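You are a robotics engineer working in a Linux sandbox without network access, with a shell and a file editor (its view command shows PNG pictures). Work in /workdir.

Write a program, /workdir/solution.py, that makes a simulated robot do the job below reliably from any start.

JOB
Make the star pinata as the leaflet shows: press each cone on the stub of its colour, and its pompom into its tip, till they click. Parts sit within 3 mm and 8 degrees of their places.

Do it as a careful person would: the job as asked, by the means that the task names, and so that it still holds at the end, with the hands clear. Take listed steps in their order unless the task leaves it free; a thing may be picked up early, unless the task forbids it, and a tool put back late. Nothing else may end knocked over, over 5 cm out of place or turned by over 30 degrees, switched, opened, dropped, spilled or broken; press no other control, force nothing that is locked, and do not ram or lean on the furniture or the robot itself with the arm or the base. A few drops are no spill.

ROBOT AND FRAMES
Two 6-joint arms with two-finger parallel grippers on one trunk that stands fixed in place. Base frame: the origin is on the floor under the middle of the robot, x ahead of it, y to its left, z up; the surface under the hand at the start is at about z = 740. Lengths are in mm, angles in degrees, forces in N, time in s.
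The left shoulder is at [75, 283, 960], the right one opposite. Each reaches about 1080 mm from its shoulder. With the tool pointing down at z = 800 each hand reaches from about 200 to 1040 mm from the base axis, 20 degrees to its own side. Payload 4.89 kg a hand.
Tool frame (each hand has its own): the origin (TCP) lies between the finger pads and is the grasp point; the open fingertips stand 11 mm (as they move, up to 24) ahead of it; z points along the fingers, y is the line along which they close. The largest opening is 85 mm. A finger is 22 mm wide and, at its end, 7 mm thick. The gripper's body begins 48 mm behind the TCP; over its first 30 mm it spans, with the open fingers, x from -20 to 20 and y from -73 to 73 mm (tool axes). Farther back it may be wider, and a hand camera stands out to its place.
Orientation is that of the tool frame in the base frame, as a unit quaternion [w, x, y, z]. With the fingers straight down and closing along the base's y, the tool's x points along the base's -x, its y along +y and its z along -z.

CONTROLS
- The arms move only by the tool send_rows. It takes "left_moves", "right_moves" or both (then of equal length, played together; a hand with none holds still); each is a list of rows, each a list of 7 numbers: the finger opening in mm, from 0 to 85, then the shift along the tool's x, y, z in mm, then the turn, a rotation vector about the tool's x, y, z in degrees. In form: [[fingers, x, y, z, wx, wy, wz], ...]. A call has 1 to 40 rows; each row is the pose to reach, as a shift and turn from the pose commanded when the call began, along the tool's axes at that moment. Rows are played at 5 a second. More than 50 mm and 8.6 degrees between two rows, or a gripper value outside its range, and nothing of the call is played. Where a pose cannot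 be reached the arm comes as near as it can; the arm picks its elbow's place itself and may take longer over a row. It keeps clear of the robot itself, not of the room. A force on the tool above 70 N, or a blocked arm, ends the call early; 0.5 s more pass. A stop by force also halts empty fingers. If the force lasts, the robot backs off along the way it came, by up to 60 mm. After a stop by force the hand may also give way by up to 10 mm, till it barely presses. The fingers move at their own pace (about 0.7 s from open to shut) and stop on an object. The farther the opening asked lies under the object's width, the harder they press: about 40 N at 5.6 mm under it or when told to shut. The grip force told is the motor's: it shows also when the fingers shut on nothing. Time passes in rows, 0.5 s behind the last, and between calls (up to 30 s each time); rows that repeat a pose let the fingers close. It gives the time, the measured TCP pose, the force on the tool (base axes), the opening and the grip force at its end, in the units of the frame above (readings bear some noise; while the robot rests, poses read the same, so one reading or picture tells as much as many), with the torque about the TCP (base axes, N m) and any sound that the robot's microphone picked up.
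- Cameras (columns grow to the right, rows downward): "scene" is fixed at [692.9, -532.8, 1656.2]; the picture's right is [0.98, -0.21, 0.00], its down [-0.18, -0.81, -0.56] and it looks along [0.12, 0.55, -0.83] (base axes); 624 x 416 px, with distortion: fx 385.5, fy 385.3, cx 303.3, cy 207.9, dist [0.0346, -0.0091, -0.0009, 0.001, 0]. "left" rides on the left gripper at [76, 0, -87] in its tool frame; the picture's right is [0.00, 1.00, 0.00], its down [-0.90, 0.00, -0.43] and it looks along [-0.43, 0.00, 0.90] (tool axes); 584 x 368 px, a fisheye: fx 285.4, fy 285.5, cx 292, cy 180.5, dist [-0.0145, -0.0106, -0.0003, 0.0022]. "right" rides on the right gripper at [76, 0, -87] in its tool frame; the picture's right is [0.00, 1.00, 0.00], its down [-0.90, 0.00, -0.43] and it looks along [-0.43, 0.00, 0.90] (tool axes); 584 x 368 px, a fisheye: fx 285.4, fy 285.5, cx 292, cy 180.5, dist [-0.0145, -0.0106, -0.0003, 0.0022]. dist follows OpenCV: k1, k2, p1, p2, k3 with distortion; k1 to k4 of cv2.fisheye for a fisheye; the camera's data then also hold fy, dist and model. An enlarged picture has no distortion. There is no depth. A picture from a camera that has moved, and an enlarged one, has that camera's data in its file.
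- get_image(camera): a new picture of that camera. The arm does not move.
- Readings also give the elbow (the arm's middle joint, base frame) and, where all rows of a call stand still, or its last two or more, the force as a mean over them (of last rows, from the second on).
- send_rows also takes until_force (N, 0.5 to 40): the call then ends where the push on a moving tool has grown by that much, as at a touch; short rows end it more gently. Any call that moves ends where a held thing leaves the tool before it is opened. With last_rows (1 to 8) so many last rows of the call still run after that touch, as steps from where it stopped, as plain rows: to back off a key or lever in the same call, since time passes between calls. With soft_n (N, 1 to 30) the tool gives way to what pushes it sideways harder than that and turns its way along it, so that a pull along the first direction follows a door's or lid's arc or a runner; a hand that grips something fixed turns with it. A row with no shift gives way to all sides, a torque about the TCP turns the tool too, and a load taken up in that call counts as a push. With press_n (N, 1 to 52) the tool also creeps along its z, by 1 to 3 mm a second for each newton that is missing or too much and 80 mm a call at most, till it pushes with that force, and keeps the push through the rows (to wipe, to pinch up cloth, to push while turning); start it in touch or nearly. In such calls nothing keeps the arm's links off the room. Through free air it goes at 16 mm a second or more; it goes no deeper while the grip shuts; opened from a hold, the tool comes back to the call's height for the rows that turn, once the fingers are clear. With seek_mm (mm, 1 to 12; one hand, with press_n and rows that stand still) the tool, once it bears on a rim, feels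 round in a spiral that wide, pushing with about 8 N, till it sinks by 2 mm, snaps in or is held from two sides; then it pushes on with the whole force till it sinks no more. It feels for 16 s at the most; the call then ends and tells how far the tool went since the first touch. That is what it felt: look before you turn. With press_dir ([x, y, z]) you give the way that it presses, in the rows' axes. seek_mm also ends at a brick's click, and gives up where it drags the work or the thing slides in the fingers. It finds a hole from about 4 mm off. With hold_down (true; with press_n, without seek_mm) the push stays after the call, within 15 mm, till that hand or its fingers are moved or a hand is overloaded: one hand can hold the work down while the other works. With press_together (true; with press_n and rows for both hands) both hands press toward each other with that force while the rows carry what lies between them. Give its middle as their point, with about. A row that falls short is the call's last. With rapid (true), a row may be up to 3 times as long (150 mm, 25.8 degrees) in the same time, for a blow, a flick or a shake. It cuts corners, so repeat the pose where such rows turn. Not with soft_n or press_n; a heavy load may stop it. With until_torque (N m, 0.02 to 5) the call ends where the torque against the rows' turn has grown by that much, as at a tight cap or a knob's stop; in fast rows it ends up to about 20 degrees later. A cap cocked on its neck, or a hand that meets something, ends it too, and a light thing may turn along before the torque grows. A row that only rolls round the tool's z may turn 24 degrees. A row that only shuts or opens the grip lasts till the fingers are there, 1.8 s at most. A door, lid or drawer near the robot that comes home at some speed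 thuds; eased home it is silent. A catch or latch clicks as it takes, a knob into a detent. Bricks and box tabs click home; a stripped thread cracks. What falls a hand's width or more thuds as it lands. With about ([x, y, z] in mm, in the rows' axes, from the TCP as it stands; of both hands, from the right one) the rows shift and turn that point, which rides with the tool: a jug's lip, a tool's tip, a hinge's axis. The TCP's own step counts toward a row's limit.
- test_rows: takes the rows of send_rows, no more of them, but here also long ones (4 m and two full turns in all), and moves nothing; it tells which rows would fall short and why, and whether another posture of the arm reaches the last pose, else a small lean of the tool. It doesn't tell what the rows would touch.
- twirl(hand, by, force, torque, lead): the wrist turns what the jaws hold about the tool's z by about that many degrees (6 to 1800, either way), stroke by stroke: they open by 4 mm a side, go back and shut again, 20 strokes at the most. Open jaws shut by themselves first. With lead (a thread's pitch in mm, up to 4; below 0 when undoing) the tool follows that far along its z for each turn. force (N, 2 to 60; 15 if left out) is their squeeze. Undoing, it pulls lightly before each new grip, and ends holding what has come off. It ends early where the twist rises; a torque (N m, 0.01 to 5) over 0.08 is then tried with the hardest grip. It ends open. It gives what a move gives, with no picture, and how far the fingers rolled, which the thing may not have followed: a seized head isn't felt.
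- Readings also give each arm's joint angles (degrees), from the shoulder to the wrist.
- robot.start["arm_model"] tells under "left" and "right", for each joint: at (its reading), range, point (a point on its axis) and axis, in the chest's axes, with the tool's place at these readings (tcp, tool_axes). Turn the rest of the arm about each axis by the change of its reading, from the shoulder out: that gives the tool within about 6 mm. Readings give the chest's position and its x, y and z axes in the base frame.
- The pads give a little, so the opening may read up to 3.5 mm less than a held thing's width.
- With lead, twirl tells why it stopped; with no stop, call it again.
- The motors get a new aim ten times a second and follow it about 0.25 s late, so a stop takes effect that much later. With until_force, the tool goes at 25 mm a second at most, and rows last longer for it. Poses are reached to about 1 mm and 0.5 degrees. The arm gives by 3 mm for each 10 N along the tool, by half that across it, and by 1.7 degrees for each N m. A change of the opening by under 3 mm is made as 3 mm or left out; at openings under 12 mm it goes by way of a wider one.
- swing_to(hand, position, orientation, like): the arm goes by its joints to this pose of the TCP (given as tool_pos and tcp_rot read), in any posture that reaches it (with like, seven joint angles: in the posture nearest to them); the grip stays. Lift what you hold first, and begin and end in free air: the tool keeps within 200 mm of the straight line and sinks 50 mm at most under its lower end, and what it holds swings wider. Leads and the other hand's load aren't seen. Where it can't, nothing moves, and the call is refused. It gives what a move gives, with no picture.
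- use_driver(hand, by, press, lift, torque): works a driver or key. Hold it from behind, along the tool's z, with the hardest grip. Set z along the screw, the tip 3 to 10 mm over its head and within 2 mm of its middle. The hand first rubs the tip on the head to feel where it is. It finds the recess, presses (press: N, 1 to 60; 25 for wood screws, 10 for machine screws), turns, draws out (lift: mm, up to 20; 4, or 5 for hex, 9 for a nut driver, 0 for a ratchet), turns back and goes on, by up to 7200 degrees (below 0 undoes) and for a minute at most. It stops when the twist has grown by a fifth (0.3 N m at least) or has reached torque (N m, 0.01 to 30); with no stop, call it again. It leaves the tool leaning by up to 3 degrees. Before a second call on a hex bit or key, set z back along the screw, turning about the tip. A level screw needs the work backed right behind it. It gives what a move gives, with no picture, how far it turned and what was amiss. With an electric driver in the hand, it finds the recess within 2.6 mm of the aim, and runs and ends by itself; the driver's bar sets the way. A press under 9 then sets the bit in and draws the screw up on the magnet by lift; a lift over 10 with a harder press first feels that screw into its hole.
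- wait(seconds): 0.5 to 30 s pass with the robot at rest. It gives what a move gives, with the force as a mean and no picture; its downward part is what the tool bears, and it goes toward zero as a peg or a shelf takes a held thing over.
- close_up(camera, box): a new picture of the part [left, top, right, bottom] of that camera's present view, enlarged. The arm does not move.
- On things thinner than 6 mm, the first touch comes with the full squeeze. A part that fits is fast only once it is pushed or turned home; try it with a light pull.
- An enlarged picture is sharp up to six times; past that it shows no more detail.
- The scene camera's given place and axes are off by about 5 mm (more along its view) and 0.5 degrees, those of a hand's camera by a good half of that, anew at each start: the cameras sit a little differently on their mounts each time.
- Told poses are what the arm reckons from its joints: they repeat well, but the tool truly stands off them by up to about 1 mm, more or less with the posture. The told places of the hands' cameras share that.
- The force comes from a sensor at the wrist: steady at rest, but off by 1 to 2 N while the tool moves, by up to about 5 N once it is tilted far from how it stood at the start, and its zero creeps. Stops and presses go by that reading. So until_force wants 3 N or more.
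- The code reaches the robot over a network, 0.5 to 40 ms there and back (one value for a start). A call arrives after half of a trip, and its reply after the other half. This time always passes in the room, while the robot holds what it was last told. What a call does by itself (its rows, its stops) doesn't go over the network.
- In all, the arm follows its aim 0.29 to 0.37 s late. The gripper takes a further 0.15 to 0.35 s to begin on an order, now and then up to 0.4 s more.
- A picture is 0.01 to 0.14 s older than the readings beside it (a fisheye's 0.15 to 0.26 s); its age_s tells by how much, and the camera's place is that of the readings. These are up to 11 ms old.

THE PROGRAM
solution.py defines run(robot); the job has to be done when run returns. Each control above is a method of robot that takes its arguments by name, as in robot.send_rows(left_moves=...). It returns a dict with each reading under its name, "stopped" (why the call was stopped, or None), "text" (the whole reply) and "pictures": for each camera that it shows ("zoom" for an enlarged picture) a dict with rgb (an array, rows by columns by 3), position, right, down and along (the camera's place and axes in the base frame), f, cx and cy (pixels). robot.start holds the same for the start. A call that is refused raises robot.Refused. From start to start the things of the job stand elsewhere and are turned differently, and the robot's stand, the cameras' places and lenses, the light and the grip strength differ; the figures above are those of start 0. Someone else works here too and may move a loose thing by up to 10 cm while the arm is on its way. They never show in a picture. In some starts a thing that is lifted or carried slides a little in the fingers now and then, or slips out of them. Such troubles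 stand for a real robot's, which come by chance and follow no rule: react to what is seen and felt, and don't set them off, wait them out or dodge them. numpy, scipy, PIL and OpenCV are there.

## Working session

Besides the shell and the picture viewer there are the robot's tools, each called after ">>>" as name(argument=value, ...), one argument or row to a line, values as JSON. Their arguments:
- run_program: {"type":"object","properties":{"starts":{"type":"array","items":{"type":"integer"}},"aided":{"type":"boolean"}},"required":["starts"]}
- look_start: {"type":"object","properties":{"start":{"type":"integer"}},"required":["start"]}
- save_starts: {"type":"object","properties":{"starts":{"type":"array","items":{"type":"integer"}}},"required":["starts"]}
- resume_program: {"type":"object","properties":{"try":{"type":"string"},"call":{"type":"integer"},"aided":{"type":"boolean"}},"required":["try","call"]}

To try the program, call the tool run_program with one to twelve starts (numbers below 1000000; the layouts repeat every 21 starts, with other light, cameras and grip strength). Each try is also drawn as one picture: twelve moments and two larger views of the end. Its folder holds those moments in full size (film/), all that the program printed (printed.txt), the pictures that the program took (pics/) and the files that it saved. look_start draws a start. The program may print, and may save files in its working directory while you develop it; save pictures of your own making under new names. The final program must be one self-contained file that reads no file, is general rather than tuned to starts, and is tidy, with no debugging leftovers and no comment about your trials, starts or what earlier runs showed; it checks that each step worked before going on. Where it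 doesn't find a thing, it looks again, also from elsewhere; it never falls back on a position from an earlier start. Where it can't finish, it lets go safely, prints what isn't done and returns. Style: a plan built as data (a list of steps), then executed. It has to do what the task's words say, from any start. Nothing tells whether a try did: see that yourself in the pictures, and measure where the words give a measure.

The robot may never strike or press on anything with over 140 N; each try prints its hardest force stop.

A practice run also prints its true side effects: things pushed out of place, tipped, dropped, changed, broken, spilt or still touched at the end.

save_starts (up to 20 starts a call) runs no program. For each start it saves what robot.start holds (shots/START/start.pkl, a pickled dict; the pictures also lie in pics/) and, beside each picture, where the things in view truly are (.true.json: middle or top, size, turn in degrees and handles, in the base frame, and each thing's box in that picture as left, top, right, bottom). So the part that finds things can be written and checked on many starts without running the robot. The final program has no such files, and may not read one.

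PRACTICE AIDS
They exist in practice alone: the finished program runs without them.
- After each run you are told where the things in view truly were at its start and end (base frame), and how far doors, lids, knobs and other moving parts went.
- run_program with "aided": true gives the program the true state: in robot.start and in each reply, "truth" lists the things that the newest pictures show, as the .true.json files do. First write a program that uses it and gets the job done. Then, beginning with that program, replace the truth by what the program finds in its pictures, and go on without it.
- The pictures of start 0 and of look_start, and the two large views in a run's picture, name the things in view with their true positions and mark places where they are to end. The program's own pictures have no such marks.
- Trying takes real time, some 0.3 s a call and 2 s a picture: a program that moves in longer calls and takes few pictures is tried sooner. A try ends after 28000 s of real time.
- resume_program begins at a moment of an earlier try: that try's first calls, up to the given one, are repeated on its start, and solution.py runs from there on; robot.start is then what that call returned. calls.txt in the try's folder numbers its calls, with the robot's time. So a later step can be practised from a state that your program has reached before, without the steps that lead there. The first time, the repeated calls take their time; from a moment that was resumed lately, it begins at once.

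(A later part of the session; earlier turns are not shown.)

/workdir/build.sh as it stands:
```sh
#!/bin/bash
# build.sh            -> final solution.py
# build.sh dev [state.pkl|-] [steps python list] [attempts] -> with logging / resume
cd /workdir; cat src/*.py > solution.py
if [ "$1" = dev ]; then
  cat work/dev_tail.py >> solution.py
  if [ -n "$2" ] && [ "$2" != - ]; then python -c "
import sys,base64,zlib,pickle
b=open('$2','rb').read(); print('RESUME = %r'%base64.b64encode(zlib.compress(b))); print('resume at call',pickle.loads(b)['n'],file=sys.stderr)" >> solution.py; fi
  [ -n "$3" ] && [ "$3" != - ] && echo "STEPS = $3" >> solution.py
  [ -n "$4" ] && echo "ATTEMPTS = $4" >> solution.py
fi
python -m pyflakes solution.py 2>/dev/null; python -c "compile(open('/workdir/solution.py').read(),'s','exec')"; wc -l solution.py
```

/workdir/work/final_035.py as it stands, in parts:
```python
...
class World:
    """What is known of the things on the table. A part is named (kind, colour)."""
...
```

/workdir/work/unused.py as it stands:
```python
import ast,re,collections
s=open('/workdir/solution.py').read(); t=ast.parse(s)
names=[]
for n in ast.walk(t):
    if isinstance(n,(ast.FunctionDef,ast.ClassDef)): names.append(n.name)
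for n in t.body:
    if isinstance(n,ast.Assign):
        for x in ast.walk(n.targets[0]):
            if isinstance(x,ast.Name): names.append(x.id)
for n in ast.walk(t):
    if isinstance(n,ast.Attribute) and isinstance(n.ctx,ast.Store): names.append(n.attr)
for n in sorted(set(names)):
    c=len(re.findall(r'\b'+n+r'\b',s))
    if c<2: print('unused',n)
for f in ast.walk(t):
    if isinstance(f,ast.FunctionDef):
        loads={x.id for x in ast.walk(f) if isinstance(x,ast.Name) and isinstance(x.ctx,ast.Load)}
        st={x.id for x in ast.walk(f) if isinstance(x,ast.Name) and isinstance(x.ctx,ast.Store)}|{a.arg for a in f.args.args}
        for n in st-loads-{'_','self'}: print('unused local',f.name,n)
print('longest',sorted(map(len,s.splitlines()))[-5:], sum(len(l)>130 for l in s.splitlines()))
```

```bash
cd /workdir
./build.sh && python work/unused.py; ./build.sh dev
```

```text
2170 solution.py
longest [129, 129, 130, 130, 130] 0
2365 solution.py
```

>>> run_program(
  starts=[49,82,68,43,65,45,46,48,55,57,58,60],
  aided=true,
)

```text
start 49: the program ran to its end; ended at 1366 s after 675 calls; force stops 0; side effects: none; picture: runs/037_start49/film.png
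truly, at the start (base frame, mm): papered pinata pot middle [851.0, 112.0, 812.0], turned 164.0 degrees; yellow cone middle [726.0, 367.0, 795.0], turned -88.0 degrees; red cone middle [842.0, 436.0, 765.0], turned 37.0 degrees; blue cone middle [813.0, 524.0, 765.0], turned 149.0 degrees; orange cone middle [802.0, 370.0, 795.0], turned -88.0 degrees; green cone middle [681.0, 448.0, 763.0], turned 88.0 degrees; pink cone middle [891.0, 518.0, 765.0], turned 91.0 degrees; purple cone middle [883.0, 360.0, 765.0], turned 167.0 degrees; yellow pompom middle [676.0, -166.0, 750.0], turned 115.0 degrees; red pompom middle [800.0, -95.0, 768.0], turned -90.0 degrees; blue pompom middle [865.0, -95.0, 768.0], turned -90.0 degrees; orange pompom middle [878.0, -290.0, 750.0], turned -178.0 degrees; green pompom middle [735.0, -225.0, 768.0], turned -90.0 degrees; pink pompom middle [810.0, -282.0, 750.0], turned 109.0 degrees; purple pompom middle [712.0, -298.0, 749.0], turned -50.0 degrees; cone board middle [799.0, 446.0, 744.0], turned -88.0 degrees
truly, at the end (base frame, mm): papered pinata pot middle [705.0, 138.0, 812.0], turned 80.0 degrees; yellow cone middle [705.0, 138.0, 934.0], turned 143.0 degrees; red cone middle [722.0, 231.0, 874.0], turned 174.0 degrees; blue cone middle [633.0, 199.0, 874.0], turned -140.0 degrees; orange cone middle [617.0, 106.0, 874.0], turned 141.0 degrees; green cone middle [689.0, 45.0, 874.0], turned -8.0 degrees; pink cone middle [777.0, 77.0, 874.0], turned 47.0 degrees; purple cone middle [794.0, 170.0, 874.0], turned 115.0 degrees; yellow pompom middle [705.0, 138.0, 987.0], turned -141.0 degrees; red pompom middle [731.0, 277.0, 897.0], turned 138.0 degrees; blue pompom middle [597.0, 230.0, 897.0], turned -175.0 degrees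; orange pompom middle [572.0, 90.0, 897.0], turned 17.0 degrees; green pompom middle [680.0, -2.0, 897.0], turned -88.0 degrees; pink pompom middle [814.0, 46.0, 897.0], turned 129.0 degrees; purple pompom middle [839.0, 186.0, 897.0], turned 144.0 degrees
fit cone orange: the orange cone slipped out of the fingers
fit cone blue: the blue cone slipped out of the fingers
fit pompom purple: the purple pompom lies badly in the fingers
LEFT []

start 82: the program ran to its end; ended at 1144 s after 568 calls; force stops 0; side effects: none; picture: runs/037_start82/film.png
truly, at the start (base frame, mm): papered pinata pot middle [856.0, 57.0, 812.0], turned 0.0 degrees; yellow cone middle [701.0, 195.0, 756.0], turned -118.0 degrees; red cone middle [729.0, 310.0, 763.0], turned -89.0 degrees; blue cone middle [808.0, 302.0, 765.0], turned -18.0 degrees; orange cone middle [893.0, 201.0, 766.0], turned -160.0 degrees; green cone middle [783.0, 394.0, 795.0], turned -94.0 degrees; pink cone middle [902.0, 509.0, 756.0], turned -39.0 degrees; purple cone middle [925.0, 297.0, 765.0], turned -64.0 degrees; yellow pompom middle [966.0, -363.0, 749.0], turned 102.0 degrees; red pompom middle [715.0, -250.0, 750.0], turned -4.0 degrees; blue pompom middle [915.0, -245.0, 768.0], turned -90.0 degrees; orange pompom middle [785.0, -245.0, 768.0], turned -90.0 degrees; green pompom middle [750.0, -425.0, 750.0], turned 105.0 degrees; pink pompom middle [902.0, -424.0, 749.0], turned 127.0 degrees; purple pompom middle [814.0, -425.0, 753.0], turned 103.0 degrees; pompom board middle [850.0, -310.0, 751.0], turned -90.0 degrees
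truly, at the end (base frame, mm): papered pinata pot middle [749.0, 16.0, 812.0], turned 80.0 degrees; yellow cone middle [749.0, 16.0, 934.0], turned 7.0 degrees; red cone middle [766.0, 109.0, 874.0], turned 174.0 degrees; blue cone middle [677.0, 77.0, 874.0], turned -124.0 degrees; orange cone middle [661.0, -16.0, 874.0], turned -66.0 degrees; green cone middle [733.0, -77.0, 874.0], turned -174.0 degrees; pink cone middle [821.0, -45.0, 874.0], turned 36.0 degrees; purple cone middle [838.0, 48.0, 874.0], turned 111.0 degrees; yellow pompom middle [749.0, 16.0, 987.0], turned -165.0 degrees; red pompom middle [775.0, 156.0, 897.0], turned -111.0 degrees; blue pompom middle [641.0, 108.0, 897.0], turned 99.0 degrees; orange pompom middle [616.0, -32.0, 897.0], turned 87.0 degrees; green pompom middle [724.0, -124.0, 897.0], turned 73.0 degrees; pink pompom middle [858.0, -75.0, 897.0], turned 140.0 degrees; purple pompom middle [883.0, 64.0, 897.0], turned 164.0 degrees
LEFT []

start 68: the program ran to its end; ended at 1501 s after 697 calls; force stops 0; side effects: none; picture: runs/037_start68/film.png
truly, at the start (base frame, mm): papered pinata pot middle [811.0, -17.0, 812.0], turned 175.0 degrees; yellow cone middle [731.0, 129.0, 762.0], turned 29.0 degrees; red cone middle [984.0, 365.0, 756.0], turned -161.0 degrees; blue cone middle [792.0, 278.0, 765.0], turned -166.0 degrees; orange cone middle [694.0, 244.0, 765.0], turned -54.0 degrees; green cone middle [795.0, 157.0, 765.0], turned -47.0 degrees; pink cone middle [765.0, 349.0, 765.0], turned -63.0 degrees; purple cone middle [872.0, 290.0, 765.0], turned -114.0 degrees; yellow pompom middle [678.0, -303.0, 750.0], turned 110.0 degrees; red pompom middle [800.0, -295.0, 768.0],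 turned -90.0 degrees; blue pompom middle [677.0, -372.0, 750.0], turned -119.0 degrees; orange pompom middle [735.0, -295.0, 768.0], turned -90.0 degrees; green pompom middle [886.0, -490.0, 750.0], turned -173.0 degrees; pink pompom middle [726.0, -523.0, 750.0], turned 56.0 degrees; purple pompom middle [798.0, -492.0, 750.0], turned -160.0 degrees; cone board middle [800.0, 263.0, 744.0], turned -89.0 degrees
truly, at the end (base frame, mm): papered pinata pot middle [749.0, -34.0, 812.0], turned 79.0 degrees; yellow cone middle [749.0, -34.0, 934.0], turned -168.0 degrees; red cone middle [767.0, 58.0, 874.0], turned -83.0 degrees; blue cone middle [678.0, 28.0, 874.0], turned -125.0 degrees; orange cone middle [660.0, -65.0, 874.0], turned -70.0 degrees; green cone middle [731.0, -127.0, 874.0], turned -7.0 degrees; pink cone middle [820.0, -96.0, 874.0], turned 47.0 degrees; purple cone middle [838.0, -3.0, 874.0], turned 115.0 degrees; yellow pompom middle [749.0, -34.0, 987.0], turned -124.0 degrees; red pompom middle [776.0, 105.0, 897.0], turned -18.0 degrees; blue pompom middle [642.0, 59.0, 897.0], turned -18.0 degrees; orange pompom middle [615.0, -80.0, 897.0], turned 91.0 degrees; green pompom middle [722.0, -173.0, 897.0], turned 84.0 degrees; pink pompom middle [856.0, -127.0, 897.0], turned 127.0 degrees; purple pompom middle [883.0, 12.0, 897.0], turned -164.0 degrees
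fit pompom yellow: the yellow pompom does not line up
fit pompom yellow: the yellow pompom lies badly in the fingers
fit pompom yellow: the yellow pompom lies badly in the fingers
LEFT []

start 43: the program ran to its end; ended at 1185 s after 559 calls; force stops 0; side effects: none; picture: runs/037_start43/film.png
truly, at the start (base frame, mm): papered pinata pot middle [791.0, 21.0, 812.0], turned 119.0 degrees; yellow cone middle [640.0, 310.0, 756.0], turned -51.0 degrees; red cone middle [885.0, 482.0, 762.0], turned 175.0 degrees; blue cone middle [784.0, 354.0, 765.0], turned 176.0 degrees; orange cone middle [770.0, 262.0, 765.0], turned 121.0 degrees; green cone middle [709.0, 382.0, 765.0], turned 14.0 degrees; pink cone middle [836.0, 347.0, 765.0], turned -21.0 degrees; purple cone middle [890.0, 277.0, 765.0], turned 3.0 degrees; yellow pompom middle [735.0, -260.0, 768.0], turned -90.0 degrees; red pompom middle [889.0, -400.0, 750.0], turned -36.0 degrees; blue pompom middle [865.0, -195.0, 768.0], turned -90.0 degrees; orange pompom middle [735.0, -195.0, 768.0], turned -90.0 degrees; green pompom middle [735.0, -400.0, 750.0], turned -38.0 degrees; pink pompom middle [638.0, -199.0, 749.0], turned -93.0 degrees; purple pompom middle [677.0, -314.0, 750.0], turned 89.0 degrees; cone board middle [800.0, 350.0, 744.0], turned -90.0 degrees
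truly, at the end (base frame, mm): papered pinata pot middle [752.0, 65.0, 812.0], turned 80.0 degrees; yellow cone middle [752.0, 65.0, 934.0], turned 11.0 degrees; red cone middle [768.0, 158.0, 874.0], turned 175.0 degrees; blue cone middle [679.0, 126.0, 874.0], turned -120.0 degrees; orange cone middle [663.0, 33.0, 874.0], turned -71.0 degrees; green cone middle [735.0, -28.0, 874.0], turned -7.0 degrees; pink cone middle [824.0, 4.0, 874.0], turned 52.0 degrees; purple cone middle [840.0, 97.0, 874.0], turned 114.0 degrees; yellow pompom middle [752.0, 65.0, 987.0], turned 45.0 degrees; red pompom middle [777.0, 205.0, 897.0], turned -106.0 degrees; blue pompom middle [643.0, 156.0, 897.0], turned 173.0 degrees; orange pompom middle [618.0, 17.0, 897.0], turned 85.0 degrees; green pompom middle [727.0, -75.0, 897.0], turned 84.0 degrees; pink pompom middle [860.0, -27.0, 897.0], turned 115.0 degrees; purple pompom middle [885.0, 113.0, 897.0], turned 171.0 degrees
LEFT []

start 65: the program ran to its end; ended at 1657 s after 777 calls; force stops 0; side effects: none; picture: runs/037_start65/film.png
truly, at the start (base frame, mm): papered pinata pot middle [795.0, 81.0, 812.0], turned 57.0 degrees; yellow cone middle [833.0, 194.0, 756.0], turned -57.0 degrees; red cone middle [956.0, 498.0, 756.0], turned -30.0 degrees; blue cone middle [772.0, 353.0, 765.0], turned 28.0 degrees; orange cone middle [894.0, 150.0, 756.0], turned -92.0 degrees; green cone middle [687.0, 412.0, 763.0], turned -76.0 degrees; pink cone middle [785.0, 462.0, 767.0], turned -25.0 degrees; purple cone middle [857.0, 360.0, 765.0], turned 106.0 degrees; yellow pompom middle [669.0, -391.0, 750.0], turned 172.0 degrees; red pompom middle [800.0, -195.0, 768.0], turned -90.0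 degrees; blue pompom middle [865.0, -195.0, 768.0], turned -90.0 degrees; orange pompom middle [692.0, -226.0, 749.0], turned -118.0 degrees; green pompom middle [754.0, -393.0, 750.0], turned -25.0 degrees; pink pompom middle [818.0, -401.0, 749.0], turned -42.0 degrees; purple pompom middle [909.0, -342.0, 750.0], turned 92.0 degrees; pompom board middle [800.0, -260.0, 751.0], turned -90.0 degrees
truly, at the end (base frame, mm): papered pinata pot middle [748.0, 47.0, 812.0], turned 79.0 degrees; yellow cone middle [748.0, 47.0, 934.0], turned 152.0 degrees; red cone middle [766.0, 140.0, 874.0], turned -115.0 degrees; blue cone middle [677.0, 110.0, 874.0], turned -136.0 degrees; orange cone middle [658.0, 17.0, 874.0], turned -67.0 degrees; green cone middle [729.0, -45.0, 874.0], turned -6.0 degrees; pink cone middle [819.0, -15.0, 874.0], turned 53.0 degrees; purple cone middle [837.0, 78.0, 874.0], turned 107.0 degrees; yellow pompom middle [748.0, 48.0, 987.0], turned -122.0 degrees; red pompom middle [775.0, 187.0, 897.0], turned 46.0 degrees; blue pompom middle [641.0, 141.0, 897.0], turned 42.0 degrees; orange pompom middle [613.0, 2.0, 897.0], turned -26.0 degrees; green pompom middle [720.0, -92.0, 897.0], turned 93.0 degrees; pink pompom middle [855.0, -46.0, 897.0], turned 110.0 degrees; purple pompom middle [882.0, 93.0, 897.0], turned 119.0 degrees
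fit pompom purple: the purple pompom slipped out of the fingers
fit pompom purple: the purple pompom lies badly in the fingers
fit pompom purple: the purple pompom lies badly in the fingers
fit pompom green: the green pompom lies badly in the fingers
fit pompom yellow: the yellow pompom does not line up
fit pompom yellow: the yellow pompom lies badly in the fingers
LEFT []

start 45: the program ran to its end; ended at 1238 s after 596 calls; force stops 0; side effects: none; picture: runs/037_start45/film.png
truly, at the start (base frame, mm): papered pinata pot middle [859.0, 84.0, 812.0], turned -40.0 degrees; yellow cone middle [754.0, 229.0, 763.0], turned -22.0 degrees; red cone middle [917.0, 472.0, 762.0], turned -119.0 degrees; blue cone middle [774.0, 350.0, 795.0], turned -90.0 degrees; orange cone middle [850.0, 274.0, 795.0], turned -90.0 degrees; green cone middle [722.0, 426.0, 763.0], turned -91.0 degrees; pink cone middle [806.0, 427.0, 765.0], turned -26.0 degrees; purple cone middle [913.0, 304.0, 765.0], turned -64.0 degrees; yellow pompom middle [725.0, -219.0, 750.0], turned -139.0 degrees; red pompom middle [850.0, -195.0, 768.0], turned -90.0 degrees; blue pompom middle [915.0, -195.0, 768.0], turned -90.0 degrees; orange pompom middle [858.0, -388.0, 750.0], turned -145.0 degrees; green pompom middle [727.0, -347.0, 750.0], turned -112.0 degrees; pink pompom middle [924.0, -376.0, 749.0], turned -1.0 degrees; purple pompom middle [803.0, -378.0, 749.0], turned 50.0 degrees; cone board middle [850.0, 350.0, 744.0], turned -90.0 degrees
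truly, at the end (base frame, mm): papered pinata pot middle [748.0, 39.0, 812.0], turned 79.0 degrees; yellow cone middle [748.0, 39.0, 934.0], turned -116.0 degrees; red cone middle [766.0, 131.0, 874.0], turned 172.0 degrees; blue cone middle [677.0, 101.0, 874.0], turned 49.0 degrees; orange cone middle [659.0, 8.0, 874.0], turned 132.0 degrees; green cone middle [730.0, -54.0, 874.0], turned -6.0 degrees; pink cone middle [819.0, -23.0, 874.0], turned 53.0 degrees; purple cone middle [837.0, 69.0, 874.0], turned 114.0 degrees; yellow pompom middle [748.0, 39.0, 987.0], turned -159.0 degrees; red pompom middle [775.0, 178.0, 897.0], turned 133.0 degrees; blue pompom middle [641.0, 132.0, 897.0], turned 26.0 degrees; orange pompom middle [614.0, -7.0, 897.0], turned -3.0 degrees; green pompom middle [721.0, -101.0, 897.0], turned 104.0 degrees; pink pompom middle [855.0, -55.0, 897.0], turned 43.0 degrees; purple pompom middle [882.0, 85.0, 897.0], turned -136.0 degrees
fit pompom purple: the purple pompom lies badly in the fingers
LEFT []

start 46: the program ran to its end; ended at 1252 s after 588 calls; force stops 0; side effects: none; picture: runs/037_start46/film.png
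truly, at the start (base frame, mm): papered pinata pot middle [769.0, 32.0, 812.0], turned -35.0 degrees; yellow cone middle [650.0, 283.0, 756.0], turned -32.0 degrees; red cone middle [924.0, 501.0, 756.0], turned -142.0 degrees; blue cone middle [772.0, 365.0, 765.0], turned -157.0 degrees; orange cone middle [876.0, 338.0, 765.0], turned 174.0 degrees; green cone middle [642.0, 364.0, 758.0], turned -158.0 degrees; pink cone middle [811.0, 254.0, 765.0], turned 16.0 degrees; purple cone middle [889.0, 412.0, 765.0], turned -116.0 degrees; yellow pompom middle [735.0, -260.0, 768.0], turned -90.0 degrees; red pompom middle [675.0, -232.0, 750.0], turned 123.0 degrees; blue pompom middle [865.0, -195.0, 768.0], turned -90.0 degrees; orange pompom middle [735.0, -195.0, 768.0], turned -90.0 degrees; green pompom middle [892.0, -375.0, 750.0], turned 153.0 degrees; pink pompom middle [702.0, -385.0, 749.0], turned -153.0 degrees; purple pompom middle [807.0, -373.0, 750.0], turned 154.0 degrees; pompom board middle [800.0, -260.0, 751.0], turned -90.0 degrees
truly, at the end (base frame, mm): papered pinata pot middle [751.0, 68.0, 812.0], turned 79.0 degrees; yellow cone middle [751.0, 68.0, 934.0], turned -98.0 degrees; red cone middle [769.0, 160.0, 874.0], turned 67.0 degrees; blue cone middle [680.0, 130.0, 874.0], turned -128.0 degrees; orange cone middle [662.0, 37.0, 874.0], turned -67.0 degrees; green cone middle [733.0, -25.0, 874.0], turned 156.0 degrees; pink cone middle [822.0, 6.0, 874.0], turned 51.0 degrees; purple cone middle [840.0, 98.0, 874.0], turned 113.0 degrees; yellow pompom middle [751.0, 68.0, 987.0], turned 44.0 degrees; red pompom middle [778.0, 207.0, 897.0], turned -130.0 degrees; blue pompom middle [644.0, 161.0, 897.0], turned 173.0 degrees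; orange pompom middle [617.0, 22.0, 897.0], turned 92.0 degrees; green pompom middle [724.0, -72.0, 897.0], turned 69.0 degrees; pink pompom middle [858.0, -25.0, 897.0], turned 162.0 degrees; purple pompom middle [885.0, 114.0, 897.0], turned 159.0 degrees
fit pompom green: the fingers did not get round the green pompom
LEFT []

start 48: the program ran to its end; ended at 1296 s after 611 calls; force stops 0; side effects: none; picture: runs/037_start48/film.png
truly, at the start (base frame, mm): papered pinata pot middle [804.0, -2.0, 812.0], turned -66.0 degrees; yellow cone middle [710.0, 130.0, 763.0], turned -24.0 degrees; red cone middle [883.0, 295.0, 765.0], turned -56.0 degrees; blue cone middle [801.0, 255.0, 765.0], turned -105.0 degrees; orange cone middle [806.0, 153.0, 765.0], turned -119.0 degrees; green cone middle [673.0, 325.0, 762.0], turned -37.0 degrees; pink cone middle [764.0, 357.0, 765.0], turned -108.0 degrees; purple cone middle [868.0, 214.0, 765.0], turned -14.0 degrees; yellow pompom middle [849.0, -497.0, 750.0], turned -142.0 degrees; red pompom middle [798.0, -480.0, 750.0], turned -14.0 degrees; blue pompom middle [865.0, -295.0, 768.0], turned -90.0 degrees; orange pompom middle [735.0, -295.0, 768.0], turned -90.0 degrees; green pompom middle [735.0, -474.0, 755.0], turned -71.0 degrees; pink pompom middle [683.0, -411.0, 750.0], turned -122.0 degrees; purple pompom middle [913.0, -334.0, 749.0], turned 39.0 degrees; cone board middle [800.0, 250.0, 744.0], turned -90.0 degrees
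truly, at the end (base frame, mm): papered pinata pot middle [751.0, -33.0, 812.0], turned 78.0 degrees; yellow cone middle [751.0, -33.0, 934.0], turned -105.0 degrees; red cone middle [771.0, 60.0, 874.0], turned 162.0 degrees; blue cone middle [681.0, 30.0, 874.0], turned -129.0 degrees; orange cone middle [661.0, -62.0, 874.0], turned -68.0 degrees; green cone middle [731.0, -125.0, 874.0], turned -12.0 degrees; pink cone middle [821.0, -96.0, 874.0], turned 47.0 degrees; purple cone middle [841.0, -3.0, 874.0], turned 113.0 degrees; yellow pompom middle [751.0, -33.0, 987.0], turned -99.0 degrees; red pompom middle [781.0, 106.0, 897.0], turned -114.0 degrees; blue pompom middle [646.0, 62.0, 897.0], turned 62.0 degrees; orange pompom middle [616.0, -77.0, 897.0], turned 102.0 degrees; green pompom middle [722.0, -172.0, 897.0], turned 67.0 degrees; pink pompom middle [857.0, -128.0, 897.0], turned 101.0 degrees; purple pompom middle [886.0, 11.0, 897.0], turned 147.0 degrees
LEFT []

start 55: the program ran to its end; ended at 1315 s after 629 calls; force stops 0; side effects: none; picture: runs/037_start55/film.png
truly, at the start (base frame, mm): papered pinata pot middle [787.0, 143.0, 812.0], turned 146.0 degrees; yellow cone middle [689.0, 310.0, 765.0], turned 117.0 degrees; red cone middle [922.0, 513.0, 756.0], turned -121.0 degrees; blue cone middle [727.0, 386.0, 765.0], turned -144.0 degrees; orange cone middle [879.0, 366.0, 765.0], turned 67.0 degrees; green cone middle [623.0, 533.0, 756.0], turned -5.0 degrees; pink cone middle [810.0, 516.0, 764.0], turned 174.0 degrees; purple cone middle [818.0, 295.0, 765.0], turned 52.0 degrees; yellow pompom middle [730.0, -332.0, 750.0], turned 43.0 degrees; red pompom middle [800.0, -145.0, 768.0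], turned -90.0 degrees; blue pompom middle [884.0, -326.0, 749.0], turned -158.0 degrees; orange pompom middle [832.0, -324.0, 750.0], turned 20.0 degrees; green pompom middle [735.0, -275.0, 768.0], turned -90.0 degrees; pink pompom middle [670.0, -271.0, 749.0], turned -155.0 degrees; purple pompom middle [687.0, -179.0, 751.0], turned 27.0 degrees
truly, at the end (base frame, mm): papered pinata pot middle [734.0, 102.0, 812.0], turned 80.0 degrees; yellow cone middle [734.0, 102.0, 934.0], turned 178.0 degrees; red cone middle [751.0, 194.0, 874.0], turned 167.0 degrees; blue cone middle [662.0, 163.0, 874.0], turned -127.0 degrees; orange cone middle [645.0, 70.0, 874.0], turned -66.0 degrees; green cone middle [717.0, 9.0, 874.0], turned 130.0 degrees; pink cone middle [806.0, 40.0, 874.0], turned 54.0 degrees; purple cone middle [823.0, 133.0, 874.0], turned 112.0 degrees; yellow pompom middle [734.0, 102.0, 987.0], turned -133.0 degrees; red pompom middle [760.0, 241.0, 897.0], turned -27.0 degrees; blue pompom middle [626.0, 194.0, 897.0], turned 59.0 degrees; orange pompom middle [600.0, 54.0, 897.0], turned -1.0 degrees; green pompom middle [708.0, -38.0, 897.0], turned 163.0 degrees; pink pompom middle [842.0, 9.0, 897.0], turned 87.0 degrees; purple pompom middle [868.0, 149.0, 897.0], turned -154.0 degrees
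fit pompom blue: the blue pompom lies badly in the fingers
fit pompom pink: the pink pompom lies badly in the fingers
LEFT []

start 57: the program ran to its end; ended at 1178 s after 581 calls; force stops 0; side effects: none; picture: runs/037_start57/film.png
truly, at the start (base frame, mm): papered pinata pot middle [854.0, -37.0, 812.0], turned 178.0 degrees; yellow cone middle [700.0, 102.0, 756.0], turned -144.0 degrees; red cone middle [967.0, 382.0, 756.0], turned 158.0 degrees; blue cone middle [624.0, 316.0, 756.0], turned -32.0 degrees; orange cone middle [793.0, 325.0, 765.0], turned -4.0 degrees; green cone middle [777.0, 256.0, 765.0], turned -163.0 degrees; pink cone middle [715.0, 464.0, 756.0], turned -6.0 degrees; purple cone middle [866.0, 183.0, 763.0], turned -133.0 degrees; yellow pompom middle [735.0, -310.0, 768.0], turned -90.0 degrees; red pompom middle [836.0, -448.0, 750.0], turned -53.0 degrees; blue pompom middle [865.0, -245.0, 768.0], turned -90.0 degrees; orange pompom middle [669.0, -280.0, 750.0], turned 125.0 degrees; green pompom middle [734.0, -448.0, 749.0], turned -130.0 degrees; pink pompom middle [671.0, -432.0, 750.0], turned 170.0 degrees; purple pompom middle [916.0, -385.0, 749.0], turned 102.0 degrees; cone board middle [794.0, 297.0, 744.0], turned -87.0 degrees
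truly, at the end (base frame, mm): papered pinata pot middle [739.0, -18.0, 812.0], turned 79.0 degrees; yellow cone middle [739.0, -18.0, 934.0], turned -97.0 degrees; red cone middle [757.0, 74.0, 874.0], turned -67.0 degrees; blue cone middle [668.0, 43.0, 874.0], turned 54.0 degrees; orange cone middle [650.0, -50.0, 874.0], turned -65.0 degrees; green cone middle [722.0, -111.0, 874.0], turned -6.0 degrees; pink cone middle [811.0, -80.0, 874.0], turned 36.0 degrees; purple cone middle [828.0, 13.0, 874.0], turned 119.0 degrees; yellow pompom middle [739.0, -18.0, 987.0], turned 44.0 degrees; red pompom middle [766.0, 121.0, 897.0], turned -109.0 degrees; blue pompom middle [632.0, 74.0, 897.0], turned 33.0 degrees; orange pompom middle [605.0, -65.0, 897.0], turned 9.0 degrees; green pompom middle [713.0, -158.0, 897.0], turned 62.0 degrees; pink pompom middle [847.0, -111.0, 897.0], turned 123.0 degrees; purple pompom middle [873.0, 29.0, 897.0], turned 119.0 degrees
LEFT []

start 58: the program ran to its end; ended at 665 s after 317 calls; force stops 0; side effects: none; picture: runs/037_start58/film.png
truly, at the start (base frame, mm): papered pinata pot middle [782.0, 101.0, 812.0], turned -2.0 degrees; yellow cone middle [747.0, 217.0, 762.0], turned 32.0 degrees; red cone middle [985.0, 418.0, 756.0], turned 5.0 degrees; blue cone middle [724.0, 350.0, 795.0], turned -90.0 degrees; orange cone middle [725.0, 293.0, 765.0], turned 92.0 degrees; green cone middle [789.0, 322.0, 765.0], turned -159.0 degrees; pink cone middle [715.0, 431.0, 765.0], turned -113.0 degrees; purple cone middle [876.0, 274.0, 795.0], turned -90.0 degrees; yellow pompom middle [735.0, -260.0, 768.0], turned -90.0 degrees; red pompom middle [683.0, -283.0, 755.0], turned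 -151.0 degrees; blue pompom middle [668.0, -230.0, 750.0], turned 168.0 degrees; orange pompom middle [915.0, -257.0, 749.0], turned 102.0 degrees; green pompom middle [704.0, -364.0, 749.0], turned 166.0 degrees; pink pompom middle [766.0, -390.0, 749.0], turned -165.0 degrees; purple pompom middle [840.0, -393.0, 750.0], turned -168.0 degrees; pompom board middle [800.0, -260.0, 751.0], turned -90.0 degrees
truly, at the end (base frame, mm): papered pinata pot middle [753.0, -30.0, 812.0], turned 159.0 degrees; yellow cone middle [747.0, 217.0, 762.0], turned 32.0 degrees; red cone middle [664.0, 3.0, 874.0], turned 147.0 degrees; blue cone middle [680.0, -90.0, 874.0], turned 150.0 degrees; orange cone middle [768.0, -123.0, 874.0], turned 14.0 degrees; green cone middle [841.0, -63.0, 874.0], turned 77.0 degrees; pink cone middle [715.0, 432.0, 765.0], turned -113.0 degrees; purple cone middle [876.0, 274.0, 795.0], turned -90.0 degrees; yellow pompom middle [735.0, -260.0, 768.0], turned -90.0 degrees; red pompom middle [683.0, -283.0, 755.0], turned -151.0 degrees; blue pompom middle [668.0, -230.0, 750.0], turned 168.0 degrees; orange pompom middle [915.0, -257.0, 749.0], turned 102.0 degrees; green pompom middle [704.0, -364.0, 749.0], turned 166.0 degrees; pink pompom middle [766.0, -390.0, 749.0], turned -165.0 degrees; purple pompom middle [840.0, -393.0, 750.0], turned -168.0 degrees; pompom board middle [800.0, -260.0, 751.0], turned -90.0 degrees
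fit cone purple: the purple cone is not where it was
fit cone purple: the purple cone is not where it was
fit cone purple: the purple cone is not where it was
fit cone purple: the purple cone is not where it was
fit cone purple: the purple cone is not where it was
fit cone purple: the purple cone is not where it was
fit cone purple: the purple cone is not where it was
fit cone purple: the purple cone is not where it was
LEFT [('fit', 'cone', 'purple'), ('fit', 'cone', 'pink'), ('fit', 'cone', 'yellow'), ('station', 'pompom'), ('fit', 'pompom', 'orange'), ('fit', 'pompom', 'blue'), ('fit', 'pompom', 'red'), ('fit', 'pompom', 'purple'), ('fit', 'pompom', 'pink'), ('fit', 'pompom', 'green'), ('fit', 'pompom', 'yellow'), ('inspect',)]

start 60: the program ran to its end; ended at 1274 s after 619 calls; force stops 0; side effects: none; picture: runs/037_start60/film.png
truly, at the start (base frame, mm): papered pinata pot middle [853.0, 83.0, 812.0], turned -131.0 degrees; yellow cone middle [709.0, 366.0, 765.0], turned 105.0 degrees; red cone middle [778.0, 239.0, 756.0], turned 46.0 degrees; blue cone middle [888.0, 525.0, 761.0], turned 126.0 degrees; orange cone middle [797.0, 362.0, 765.0], turned -51.0 degrees; green cone middle [876.0, 447.0, 765.0], turned -120.0 degrees; pink cone middle [715.0, 275.0, 763.0], turned -154.0 degrees; purple cone middle [808.0, 488.0, 769.0], turned 86.0 degrees; yellow pompom middle [687.0, -156.0, 755.0], turned -168.0 degrees; red pompom middle [800.0, -145.0, 768.0], turned -90.0 degrees; blue pompom middle [917.0, -229.0, 749.0], turned -113.0 degrees; orange pompom middle [684.0, -300.0, 750.0], turned 60.0 degrees; green pompom middle [753.0, -326.0, 755.0], turned -76.0 degrees; pink pompom middle [800.0, -333.0, 750.0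], turned 138.0 degrees; purple pompom middle [865.0, -275.0, 768.0], turned -90.0 degrees; pompom board middle [800.0, -210.0, 751.0], turned -90.0 degrees
truly, at the end (base frame, mm): papered pinata pot middle [739.0, 90.0, 812.0], turned 77.0 degrees; yellow cone middle [739.0, 90.0, 934.0], turned -106.0 degrees; red cone middle [760.0, 182.0, 874.0], turned -14.0 degrees; blue cone middle [670.0, 154.0, 874.0], turned -128.0 degrees; orange cone middle [649.0, 62.0, 874.0], turned -68.0 degrees; green cone middle [718.0, -2.0, 874.0], turned -8.0 degrees; pink cone middle [808.0, 26.0, 874.0], turned 33.0 degrees; purple cone middle [829.0, 118.0, 874.0], turned 112.0 degrees; yellow pompom middle [739.0, 90.0, 987.0], turned -97.0 degrees; red pompom middle [770.0, 229.0, 897.0], turned -30.0 degrees; blue pompom middle [635.0, 187.0, 897.0], turned 4.0 degrees; orange pompom middle [603.0, 48.0, 897.0], turned 13.0 degrees; green pompom middle [707.0, -48.0, 897.0], turned 151.0 degrees; pink pompom middle [843.0, -6.0, 897.0], turned 148.0 degrees; purple pompom middle [874.0, 132.0, 897.0], turned 141.0 degrees
fit pompom blue: the blue pompom lies badly in the fingers
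LEFT []
```

```bash
cd /workdir && ./build.sh && ls -t runs | head -3
```

```text
2170 solution.py
037_start65
037_start68
037_start49
```

```bash
cd /workdir && n=$(grep -n "==== step 7" runs/037_start58/log.txt | cut -d: -f1); sed -n "$n,+75p" runs/037_start58/log.txt | grep -v "pompom mid" | cut -c1-230
```

```text
==== step 7 ('fit', 'cone', 'purple') after call 203 wall 18:38:37
present (cone, purple) left
  #204 t425 L 16 rows  -> [ 499.8  399.5 1100.1] F[ 0.4 -0.3  1.3] gap 49.5/0 of 49.2
  hold right 149.45 0
    #205 t429 R 15 rows  -> [751.8 -30.2 952.7] F[ 0.4 -1.1  0.9] gap 54.0/0 of 54.0
    #206 close_up right
    = pot_likeness 0.94 (0.0s)
    = locate_pot [751.2 -30.4 829.3] yaw 98.8 [truth #206 [752. -31. 812.] tilt 0 yaw 99.0] (0.1s)
    #207 t432 R 10 rows {'until_force': 7} -> [751.2 -29.9 912.4] F[ 0.2 -0.8  0.6] gap 54.0/0 of 54.0
    #208 t433 R 2 rows  -> [751.1 -30.1 912.6] F[ 0.1 -1.2  0.3] gap 36.3/40 of 0.0
  #209 t437 R 13 rows  -> [751.8 -30.3 912.6] F[ 0.1 -0.7  0.4] gap 36.3/40 of 0.0
  #210 close_up right
  = pot_likeness 0.95 (0.0s)
  = locate_pot [751.6 -30.2 829.3] yaw 159.6 [truth #210 [753. -30. 812.] tilt 0 yaw 159.0] (0.1s)
  #211 t438 R 2 rows  -> [751.8 -30.3 912.6] F[ 0.2 -1.5  0.4] gap 54.3/0 of 54.0
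  #212 t439 R 2 rows  -> [751.9 -30.1 951.6] F[ 0.6 -0.6  0.5] gap 54.3/0 of 54.0
  #213 t443 R 14 rows  -> [ 499.7 -399.2 1102.2] F[ 0.3 -1.1  0.8] gap 54.3/0 of 54.0
fetch (cone, purple) left
  #214 t446 L 14 rows  -> [837.5 280.7 937.8] F[-0.2  0.   0.7] gap 80.7/0 of 80.0
  #215 close_up left
  = locate 1/1 views purple cone mid [875.3 274.8 794.9] az -66 tilt 1 [truth #215 [876. 274. 795.] tilt 0 yaw -90.0] like (0.71) (0.2s)
  = choose_grasp Grasp(cost 1.4 <[868.3 275.6 796.7] z az -5.7 tilt 144.3 x az 173.3> open 54 direct True) load <[22.3 -0.  42.7] z az -180.0 tilt 144.0 x az 0.0> (2.7s)
  #216 t452 L 8 rows  -> [842.  278.3 834.2] F[-1.  -0.8  1. ] gap 53.7/0 of 53.7
  #217 close_up left
  = locate 0/1 views purple cone mid [875.3 274.8 794.9] az -66 tilt 1 [truth #217 [876. 274. 795.] tilt 0 yaw -90.0] like (0.27) (0.0s)
  = locate 0/2 views purple cone mid [875.3 274.8 794.9] az -66 tilt 1 [truth #217 [876. 274. 795.] tilt 0 yaw -90.0] like (0.71, 0.27) (0.3s)
  #218 close_up left
  = locate 0/1 views purple cone mid [875.3 274.8 794.9] az -66 tilt 1 [truth #218 [876. 274. 795.] tilt 0 yaw -90.0] like (0.28) (0.0s)
fit cone purple: the purple cone is not where it was
recover
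  #219 t456 L 13 rows  -> [ 500.3  401.  1099.3] F[-0.4  0.3  0.8] gap 53.7/0 of 53.7
  survey
    #220 t459 L 13 rows  -> [ 729.9  129.4 1148.7] F[0.3 0.3 1.1] gap 85.2/0 of 85.0
    #221 close_up left
    #222 t462 L 11 rows  -> [ 728.7  400.  1151.1] F[-0.2  0.   1.2] gap 85.2/0 of 85.0
    #223 close_up left
    #224 t465 R 13 rows  -> [ 729.3 -129.2 1149.3] F[ 0.3 -1.5  0.6] gap 85.2/0 of 85.0
    #225 close_up right
    #226 t468 R 11 rows  -> [ 729.7 -400.2 1150.3] F[ 0.8 -0.8 -0.2] gap 85.2/0 of 85.0
    #227 close_up right
    = notice [752.2 -29.5 829.3] yaw 159.7 [truth #227 [753. -30. 812.] tilt 0 yaw 159.0]
        purple cone mid [874.9 275.3 793.6] az -143 tilt 1 [truth #227 [876. 274. 795.] tilt 0 yaw -90.0]
        pink cone mid [714.3 432.3 763.4] az 157 tilt 103 [truth #227 [715. 432. 765.] tilt 101 yaw -113.0]
        yellow cone mid [746.3 217.  762. ] az -58 tilt 109 [truth #227 [747. 217. 762.] tilt 109 yaw 32.0]
        cone board <[799.5 348.9 749. ] z az 0.0 tilt 0.0 x az 0.0> [truth #227 [800. 350. 744.] tilt 0 yaw -90.0]
        pompom board <[ 799.9 -259.4  762. ] z az 0.0 tilt 0.0 x az 0.0> [truth #212 [ 800. -260.  751.] tilt 0 yaw -90.0]
        leaflet <[1149.4   97.6  868.6] z az 20.6 tilt 30.0 x az -69.4> (5.0s)
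present (cone, purple) left
fetch (cone, purple) left
  #228 t476 L 11 rows  -> [837.4 281.2 938. ] F[0.3 0.  1.2] gap 80.4/0 of 80.0
  #229 close_up left
  = locate 1/1 views purple cone mid [875.3 274.6 795.1] az -32 tilt 0 [truth #229 [876. 274. 795.] tilt 0 yaw -90.0] like (0.71) (0.2s)
  = choose_grasp Grasp(cost 1.4 <[868.6 276.7 797. ] z az -17.4 tilt 144.3 x az 162.5> open 54 direct True) load <[22.3  0.  42.7] z az -180.0 tilt 144.0 x az 0.0> (2.9s)
  #230 t482 L 8 rows  -> [844.  284.5 833.7] F[-0.8 -0.8  1.4] gap 54.3/0 of 53.7
  #231 close_up left
  = locate 0/1 views purple cone mid [875.3 274.6 795.1] az -32 tilt 0 [truth #231 [876. 274. 795.] tilt 0 yaw -90.0] like (0.23) (0.0s)
  = locate 0/2 views purple cone mid [875.3 274.6 795.1] az -32 tilt 0 [truth #231 [876. 274. 795.] tilt 0 yaw -90.0] like (0.71, 0.23) (0.4s)
  #232 close_up left
  = locate 0/1 views purple cone mid [875.3 274.6 795.1] az -32 tilt 0 [truth #232 [876. 274. 795.] tilt 0 yaw -90.0] like (0.23) (0.0s)
fit cone purple: the purple cone is not where it was
recover
  #233 t486 L 13 rows  -> [ 499.8  400.8 1098.6] F[ 0.3 -0.1  0.7] gap 54.3/0 of 53.7
  survey
    #234 t489 L 13 rows  -> [ 730.6  131.1 1147.9] F[-0.7  0.6  0.5] gap 85.2/0 of 85.0
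    #235 close_up left
    #236 t492 L 11 rows  -> [ 729.5  400.1 1149.5] F[-0.1 -0.5  0.6] gap 85.2/0 of 85.0
    #237 close_up left
    #238 t495 R 11 rows  -> [ 730.9 -130.  1150.9] F[ 0.5 -1.5 -0.5] gap 85.2/0 of 85.0
    #239 close_up right
```

```bash
cd /workdir && cat src/30_view.py
```

```text
# ------------------------------------------------------------------ pictures

def camera_pose(picture):
    axes = np.array([picture["right"], picture["down"], picture["along"]], float).T
    return Pose(np.array(picture["position"], float), Rotation.from_matrix(axes).as_matrix())


class View:
    """An enlarged picture with its camera and a colour label for each pixel."""

    def __init__(self, picture, side, mount_error):
        self.side, self.told = side, camera_pose(picture)
        self.f, self.centre = float(picture["f"]), np.array([picture["cx"], picture["cy"]], float)
        self.correct(mount_error)
        self.rgb = np.asarray(picture["rgb"], np.float32) / 255
        self.hidden = np.zeros(self.rgb.shape[:2], np.uint8)
        self.hands = np.zeros_like(self.hidden)  # where a hand may be
        hue, saturation, value = cv2.split(cv2.cvtColor(cv2.GaussianBlur(self.rgb, (0, 0), 0.8), cv2.COLOR_RGB2HSV))
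        masks = {colour: (np.abs(wrap(hue - h)) < width) & (saturation > least) & (value > 0.1)
                 for colour, (h, width, least) in COLOURS.items()}
        for colour, (h, width, least, darkest, lightest) in SHADES.items():
            masks[colour] |= (np.abs(hue - h) < width) & (saturation > least) & (value > darkest) & (value < lightest)
        masks["wood"] = (np.abs(hue - 27) < 16) & (saturation > 0.2) & (value > 0.15) & ~masks["orange"] & ~masks["yellow"]
        masks["white"] = (saturation < 0.2) & (value > 0.8 * np.median(value))
        self.mask = {name: mask.astype(np.uint8) for name, mask in masks.items()}
        drab = ~np.any(list(masks.values()), 0) | (value < 0.18) | masks["wood"] & (value < 0.5 * np.median(value))
        self.drab = cv2.dilate(cv2.erode(drab.astype(np.uint8), np.ones((5, 5))), np.ones((9, 9)))  # what may be a hand

    def correct(self, error):
        self.camera = self.told.times(Pose(np.array(error[:3], float), spin(error[3:])))

    def project(self, points):
        v = (points - self.camera.p) @ self.camera.R
        return v[..., :2] / np.maximum(v[..., 2:], 5.0) * self.f + self.centre

    def rays(self, pixels):
        pixels = np.asarray(pixels, float)
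        v = np.concatenate([(pixels - self.centre) / self.f, np.ones(pixels.shape[:-1] + (1,))], -1)
        return v @ self.camera.R.T / np.linalg.norm(v, axis=-1, keepdims=True)

    def on_level(self, pixels, z):
        rays = self.rays(pixels)
        return self.camera.p + rays * (z - self.camera.p[2]) / np.minimum(rays[..., 2:], -1e-3)

    def scale(self, point):
        """Pixels to the mm at a point."""
        return self.f / max((point - self.camera.p) @ self.camera.z, 5.0)

    def sample(self, image, pixels, outside=0.0):
        grid = np.asarray(pixels, np.float32)
        flat = grid.reshape(-1, grid.shape[-2], 2)
        blocks = [cv2.remap(image, flat[i:i + 30000], None, cv2.INTER_LINEAR, borderValue=[outside] * 3)
                  for i in range(0, len(flat), 30000)]
        return np.concatenate(blocks).reshape(grid.shape[:-1] + image.shape[2:])

    def sees(self, points):
        pixels = np.atleast_2d(self.project(points))
        return self.sample(self.hidden, pixels, 1) == 0

    def paint(self, points, canvas=None):
        """The filled outline of a convex body."""
        canvas = np.zeros_like(self.hidden) if canvas is None else canvas
        pixels = np.clip(self.project(points), -20000, 20000).astype(np.float32)
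        cv2.fillConvexPoly(canvas, np.round(cv2.convexHull(pixels) * 4).astype(np.int32), 1, shift=2)
        return canvas

    def without(self, bodies):
        """The same view with these convex bodies marked as hiding what lies behind them."""
        view = copy.copy(self)
        view.hidden = self.hidden.copy()
        for points in bodies:
            if ((points - self.camera.p) @ self.camera.z).min() > 10:
                self.paint(points, view.hidden)
        return view

    def hide(self, pose, boxes):
        """Marks what a hand covers: the drab pixels within its boxes."""
        corners = [pose.apply(list(itertools.product(*zip(np.subtract(lo, 2), np.add(hi, 2))))) for lo, hi, _ in boxes]
        self.hands |= self.without(corners).hidden
        self.hidden |= self.hands & self.drab

    def facing(self, ring, least):
        """The sides of a ring that face the camera, as indices of their two ends."""
        outward, sight = ring - ring.mean(0), self.camera.p - ring
        first = np.flatnonzero((outward * sight).sum(1) > least * norm(outward[0]) * norm(sight[0]))
        return first, (first + 1) % len(ring)

    def edges(self, pieces, index, reach):
        """Finds the picture's edges across the outline of one piece.

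        Gives for each edge two of the piece's points with the share between them, the
        outline's normal, and the edge's pixel. A piece without a colour takes any edge.
        """
        points, colour, seam = pieces[index]
        pixels = self.project(points)
        if seam:
            hull, follow = self.facing(points[:len(points) // 2], 0.3)
            inner = pixels[hull + len(points) // 2]
        else:
            hull = cv2.convexHull(pixels.astype(np.float32), returnPoints=False)[:, 0]
            follow, inner = np.roll(hull, -1), pixels.mean(0)
        if len(hull) < 3 or np.ptp(pixels, axis=0).max() > 4000:
            return None
        run = pixels[follow] - pixels[hull]
        length = np.maximum(np.linalg.norm(run, axis=1), 1e-6)
        start = np.r_[0, np.cumsum(length)]
        along = np.arange(0, start[-1], np.clip(start[-1] / 150, 2.5, 8.0))
        k = np.searchsorted(start, along, "right") - 1
        share = (along - start[k]) / length[k]
        spot = pixels[hull[k]] + run[k] * share[:, None]
        normal = np.c_[run[k, 1], -run[k, 0]] / length[k, None]
        normal *= np.sign(((pixels[hull] - inner)[k] * normal).sum(1))[:, None]

        cover = self.hidden.copy()
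        for other in pieces[:index] + pieces[index + 1:]:
            if other.colour and colour in (other.colour, None) and not (seam or other.seam):
                self.paint(other.points, cover)
        free = self.sample(cover, spot + 1.5 * normal, 1) == 0
        reach = max(2.0, round(reach * self.scale(points.mean(0))))
        shade = round(3 * self.scale(points.mean(0)))  # a shaded rim may lose its colour this far in
        offset = np.arange(-reach - 4 - shade, reach + 4.1, 0.5)
        line = spot[:, None] + normal[:, None] * offset[None, :, None]
        profile = self.sample(self.rgb, line)
        slope = np.linalg.norm(profile[:, 4:] - profile[:, :-4], axis=2) ** 2
        slope = np.pad(slope, ((0, 0), (2, 2)))
        if colour is None:
            score = np.sqrt(slope) / (profile.mean((1, 2))[:, None] + 0.05) / 0.12
            nearness = 1 - 0.5 * (offset / reach) ** 2
        else:
            inside = self.sample(self.mask[colour].astype(np.float32), line, 0.5)
            last = np.maximum.accumulate(np.where(inside > 0.9, np.arange(len(offset)), -len(offset)), 1)
            tint = np.take_along_axis(profile, np.maximum(last, 0)[..., None], 1)
            alike = np.linalg.norm(profile - tint, axis=2) < np.minimum(0.1, 0.35 * np.linalg.norm(tint, axis=2))
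            inside[alike & (np.arange(len(offset)) - last < 2 * shade)] = 1
            inside[self.sample(self.hidden, line) > 0] = 0.5
            score = cv2.filter2D(inside, -1, np.r_[np.ones(7), 0, -np.ones(7)][None] / 7)
            nearness = 1 - 0.15 * np.abs(offset) / reach
        best = np.argmax((score * nearness)[:, 8 + 2 * shade:-8], 1) + 8 + 2 * shade
        good = free & (score[np.arange(len(best)), best] > 0.75)
        window = best[:, None] + np.arange(-5, 6)
        weight = np.take_along_axis(slope, window, 1)
        weight = np.maximum(weight - 0.3 * weight.max(1, keepdims=True), 0) + 1e-12
        edge = spot + normal * ((weight * offset[window]).sum(1) / weight.sum(1))[:, None]
        if not good.any():
            return None
        return hull[k][good], follow[k][good], share[good], normal[good], edge[good]


def fit_outlines(views, bodies, place, spread, reaches):
    """Moves bodies till their outlines lie on the pictures' edges.

    bodies are lists of pieces; place(x) gives their poses (and may correct the cameras).
    The result x is held near zero with the given spread; the reaches (mm) narrow the search in turn.
    """
    spread = np.asarray(spread, float)
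    x = np.zeros(len(spread))
    for reach in reaches:
        poses, found = place(x), []
        pieces = [piece._replace(points=pose.apply(piece.points)) for pose, body in zip(poses, bodies) for piece in body]
        for b, body in enumerate(bodies):
            for view in views:
                rows = []
                for i, (points, _, _) in enumerate(body, sum(map(len, bodies[:b]))):
                    hit = view.edges(pieces, i, reach)
                    if hit:
                        first, second, share, normal, edge = hit
                        rows.append(np.c_[points[first] + (points[second] - points[first]) * share[:, None],
                                          normal, edge])
                if rows:
                    rows = np.vstack(rows)
                    found.append((b, view, rows, view.scale(poses[b].apply(rows[:, :3].mean(0)))))

        def residuals(x):
            poses = place(x)
            gaps = [((view.project(poses[b].apply(rows[:, :3])) - rows[:, 5:]) * rows[:, 3:5]).sum(1) / scale
                    for b, view, rows, scale in found]
            gap = np.concatenate(gaps + [np.zeros(0)]) / max(0.25, reach / 4)
            return np.r_[0.5 * np.sign(gap) * np.sqrt(np.log1p(gap ** 2)), x / spread]

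        x = least_squares(residuals, x, x_scale=spread, max_nfev=8).x
    return x


def nudged(pose, x):
    """The pose shifted by x[:3] and leant by x[3:5] about its own x and y."""
    return Pose(pose.p + x[:3], pose.R @ spin([x[3], x[4], 0]))


def slid(pot, x):
    """The pot shifted on the table by x[:2] and turned by x[2]."""
    return Pose(pot.p + [x[0], x[1], 0], spin([0, 0, x[2]]) @ pot.R)


def likeness(views, pieces, pose):
    """How well the first piece's colour fills its outline, but for its band, and ends there: 0 to 1; None if unseen."""
    points, colour, scores = pose.apply(pieces[0].points), pieces[0].colour, []
    rings = [pose.apply(piece.points[:len(piece.points) // 2]) for piece in pieces if piece.seam]
    for view in views:
        if ((points - view.camera.p) @ view.camera.z).min() < 30:
            continue
        hull = cv2.convexHull(view.project(points).astype(np.float32))[:, 0]
        rim = math.ceil(5 * view.scale(points[0]))
        low = np.maximum(np.floor(hull.min(0)).astype(int) - rim, 0)
        high = np.minimum(np.ceil(hull.max(0)).astype(int) + rim + 1, view.hidden.shape[::-1])
        if (high <= low).any():
            continue
        window = np.s_[low[1]:high[1], low[0]:high[0]]
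        corners = np.round((hull - low) * 4).astype(np.int32)
        shape = cv2.fillConvexPoly(np.zeros_like(view.hidden[window]), corners, 1, shift=2)
        around = cv2.polylines(shape.copy(), [corners], True, 1, 2 * rim, shift=2) > shape
        for piece in pieces[1:]:
            if piece.colour and not piece.seam:
                around &= view.paint(pose.apply(piece.points))[window] == 0
        band = np.zeros_like(shape)
        if rings:
            first, second = view.facing(rings[0], 0.0)
            lower, upper = np.round((view.project(np.array(rings)) - low) * 4).astype(np.int32)
            cv2.fillPoly(band, list(np.stack([lower[first], lower[second], upper[second], upper[first]], 1)), 1, shift=2)
        shown, tinted = view.hidden[window] == 0, view.mask[colour][window] > 0
        inside = shown & (shape > 0)
        if inside.sum() > 0.3 * cv2.contourArea(hull):
            scores.append((inside & (tinted ^ (band > 0))).sum() / (inside.sum() + (around & shown & tinted).sum()))
    return float(np.mean(scores)) if scores else None
```

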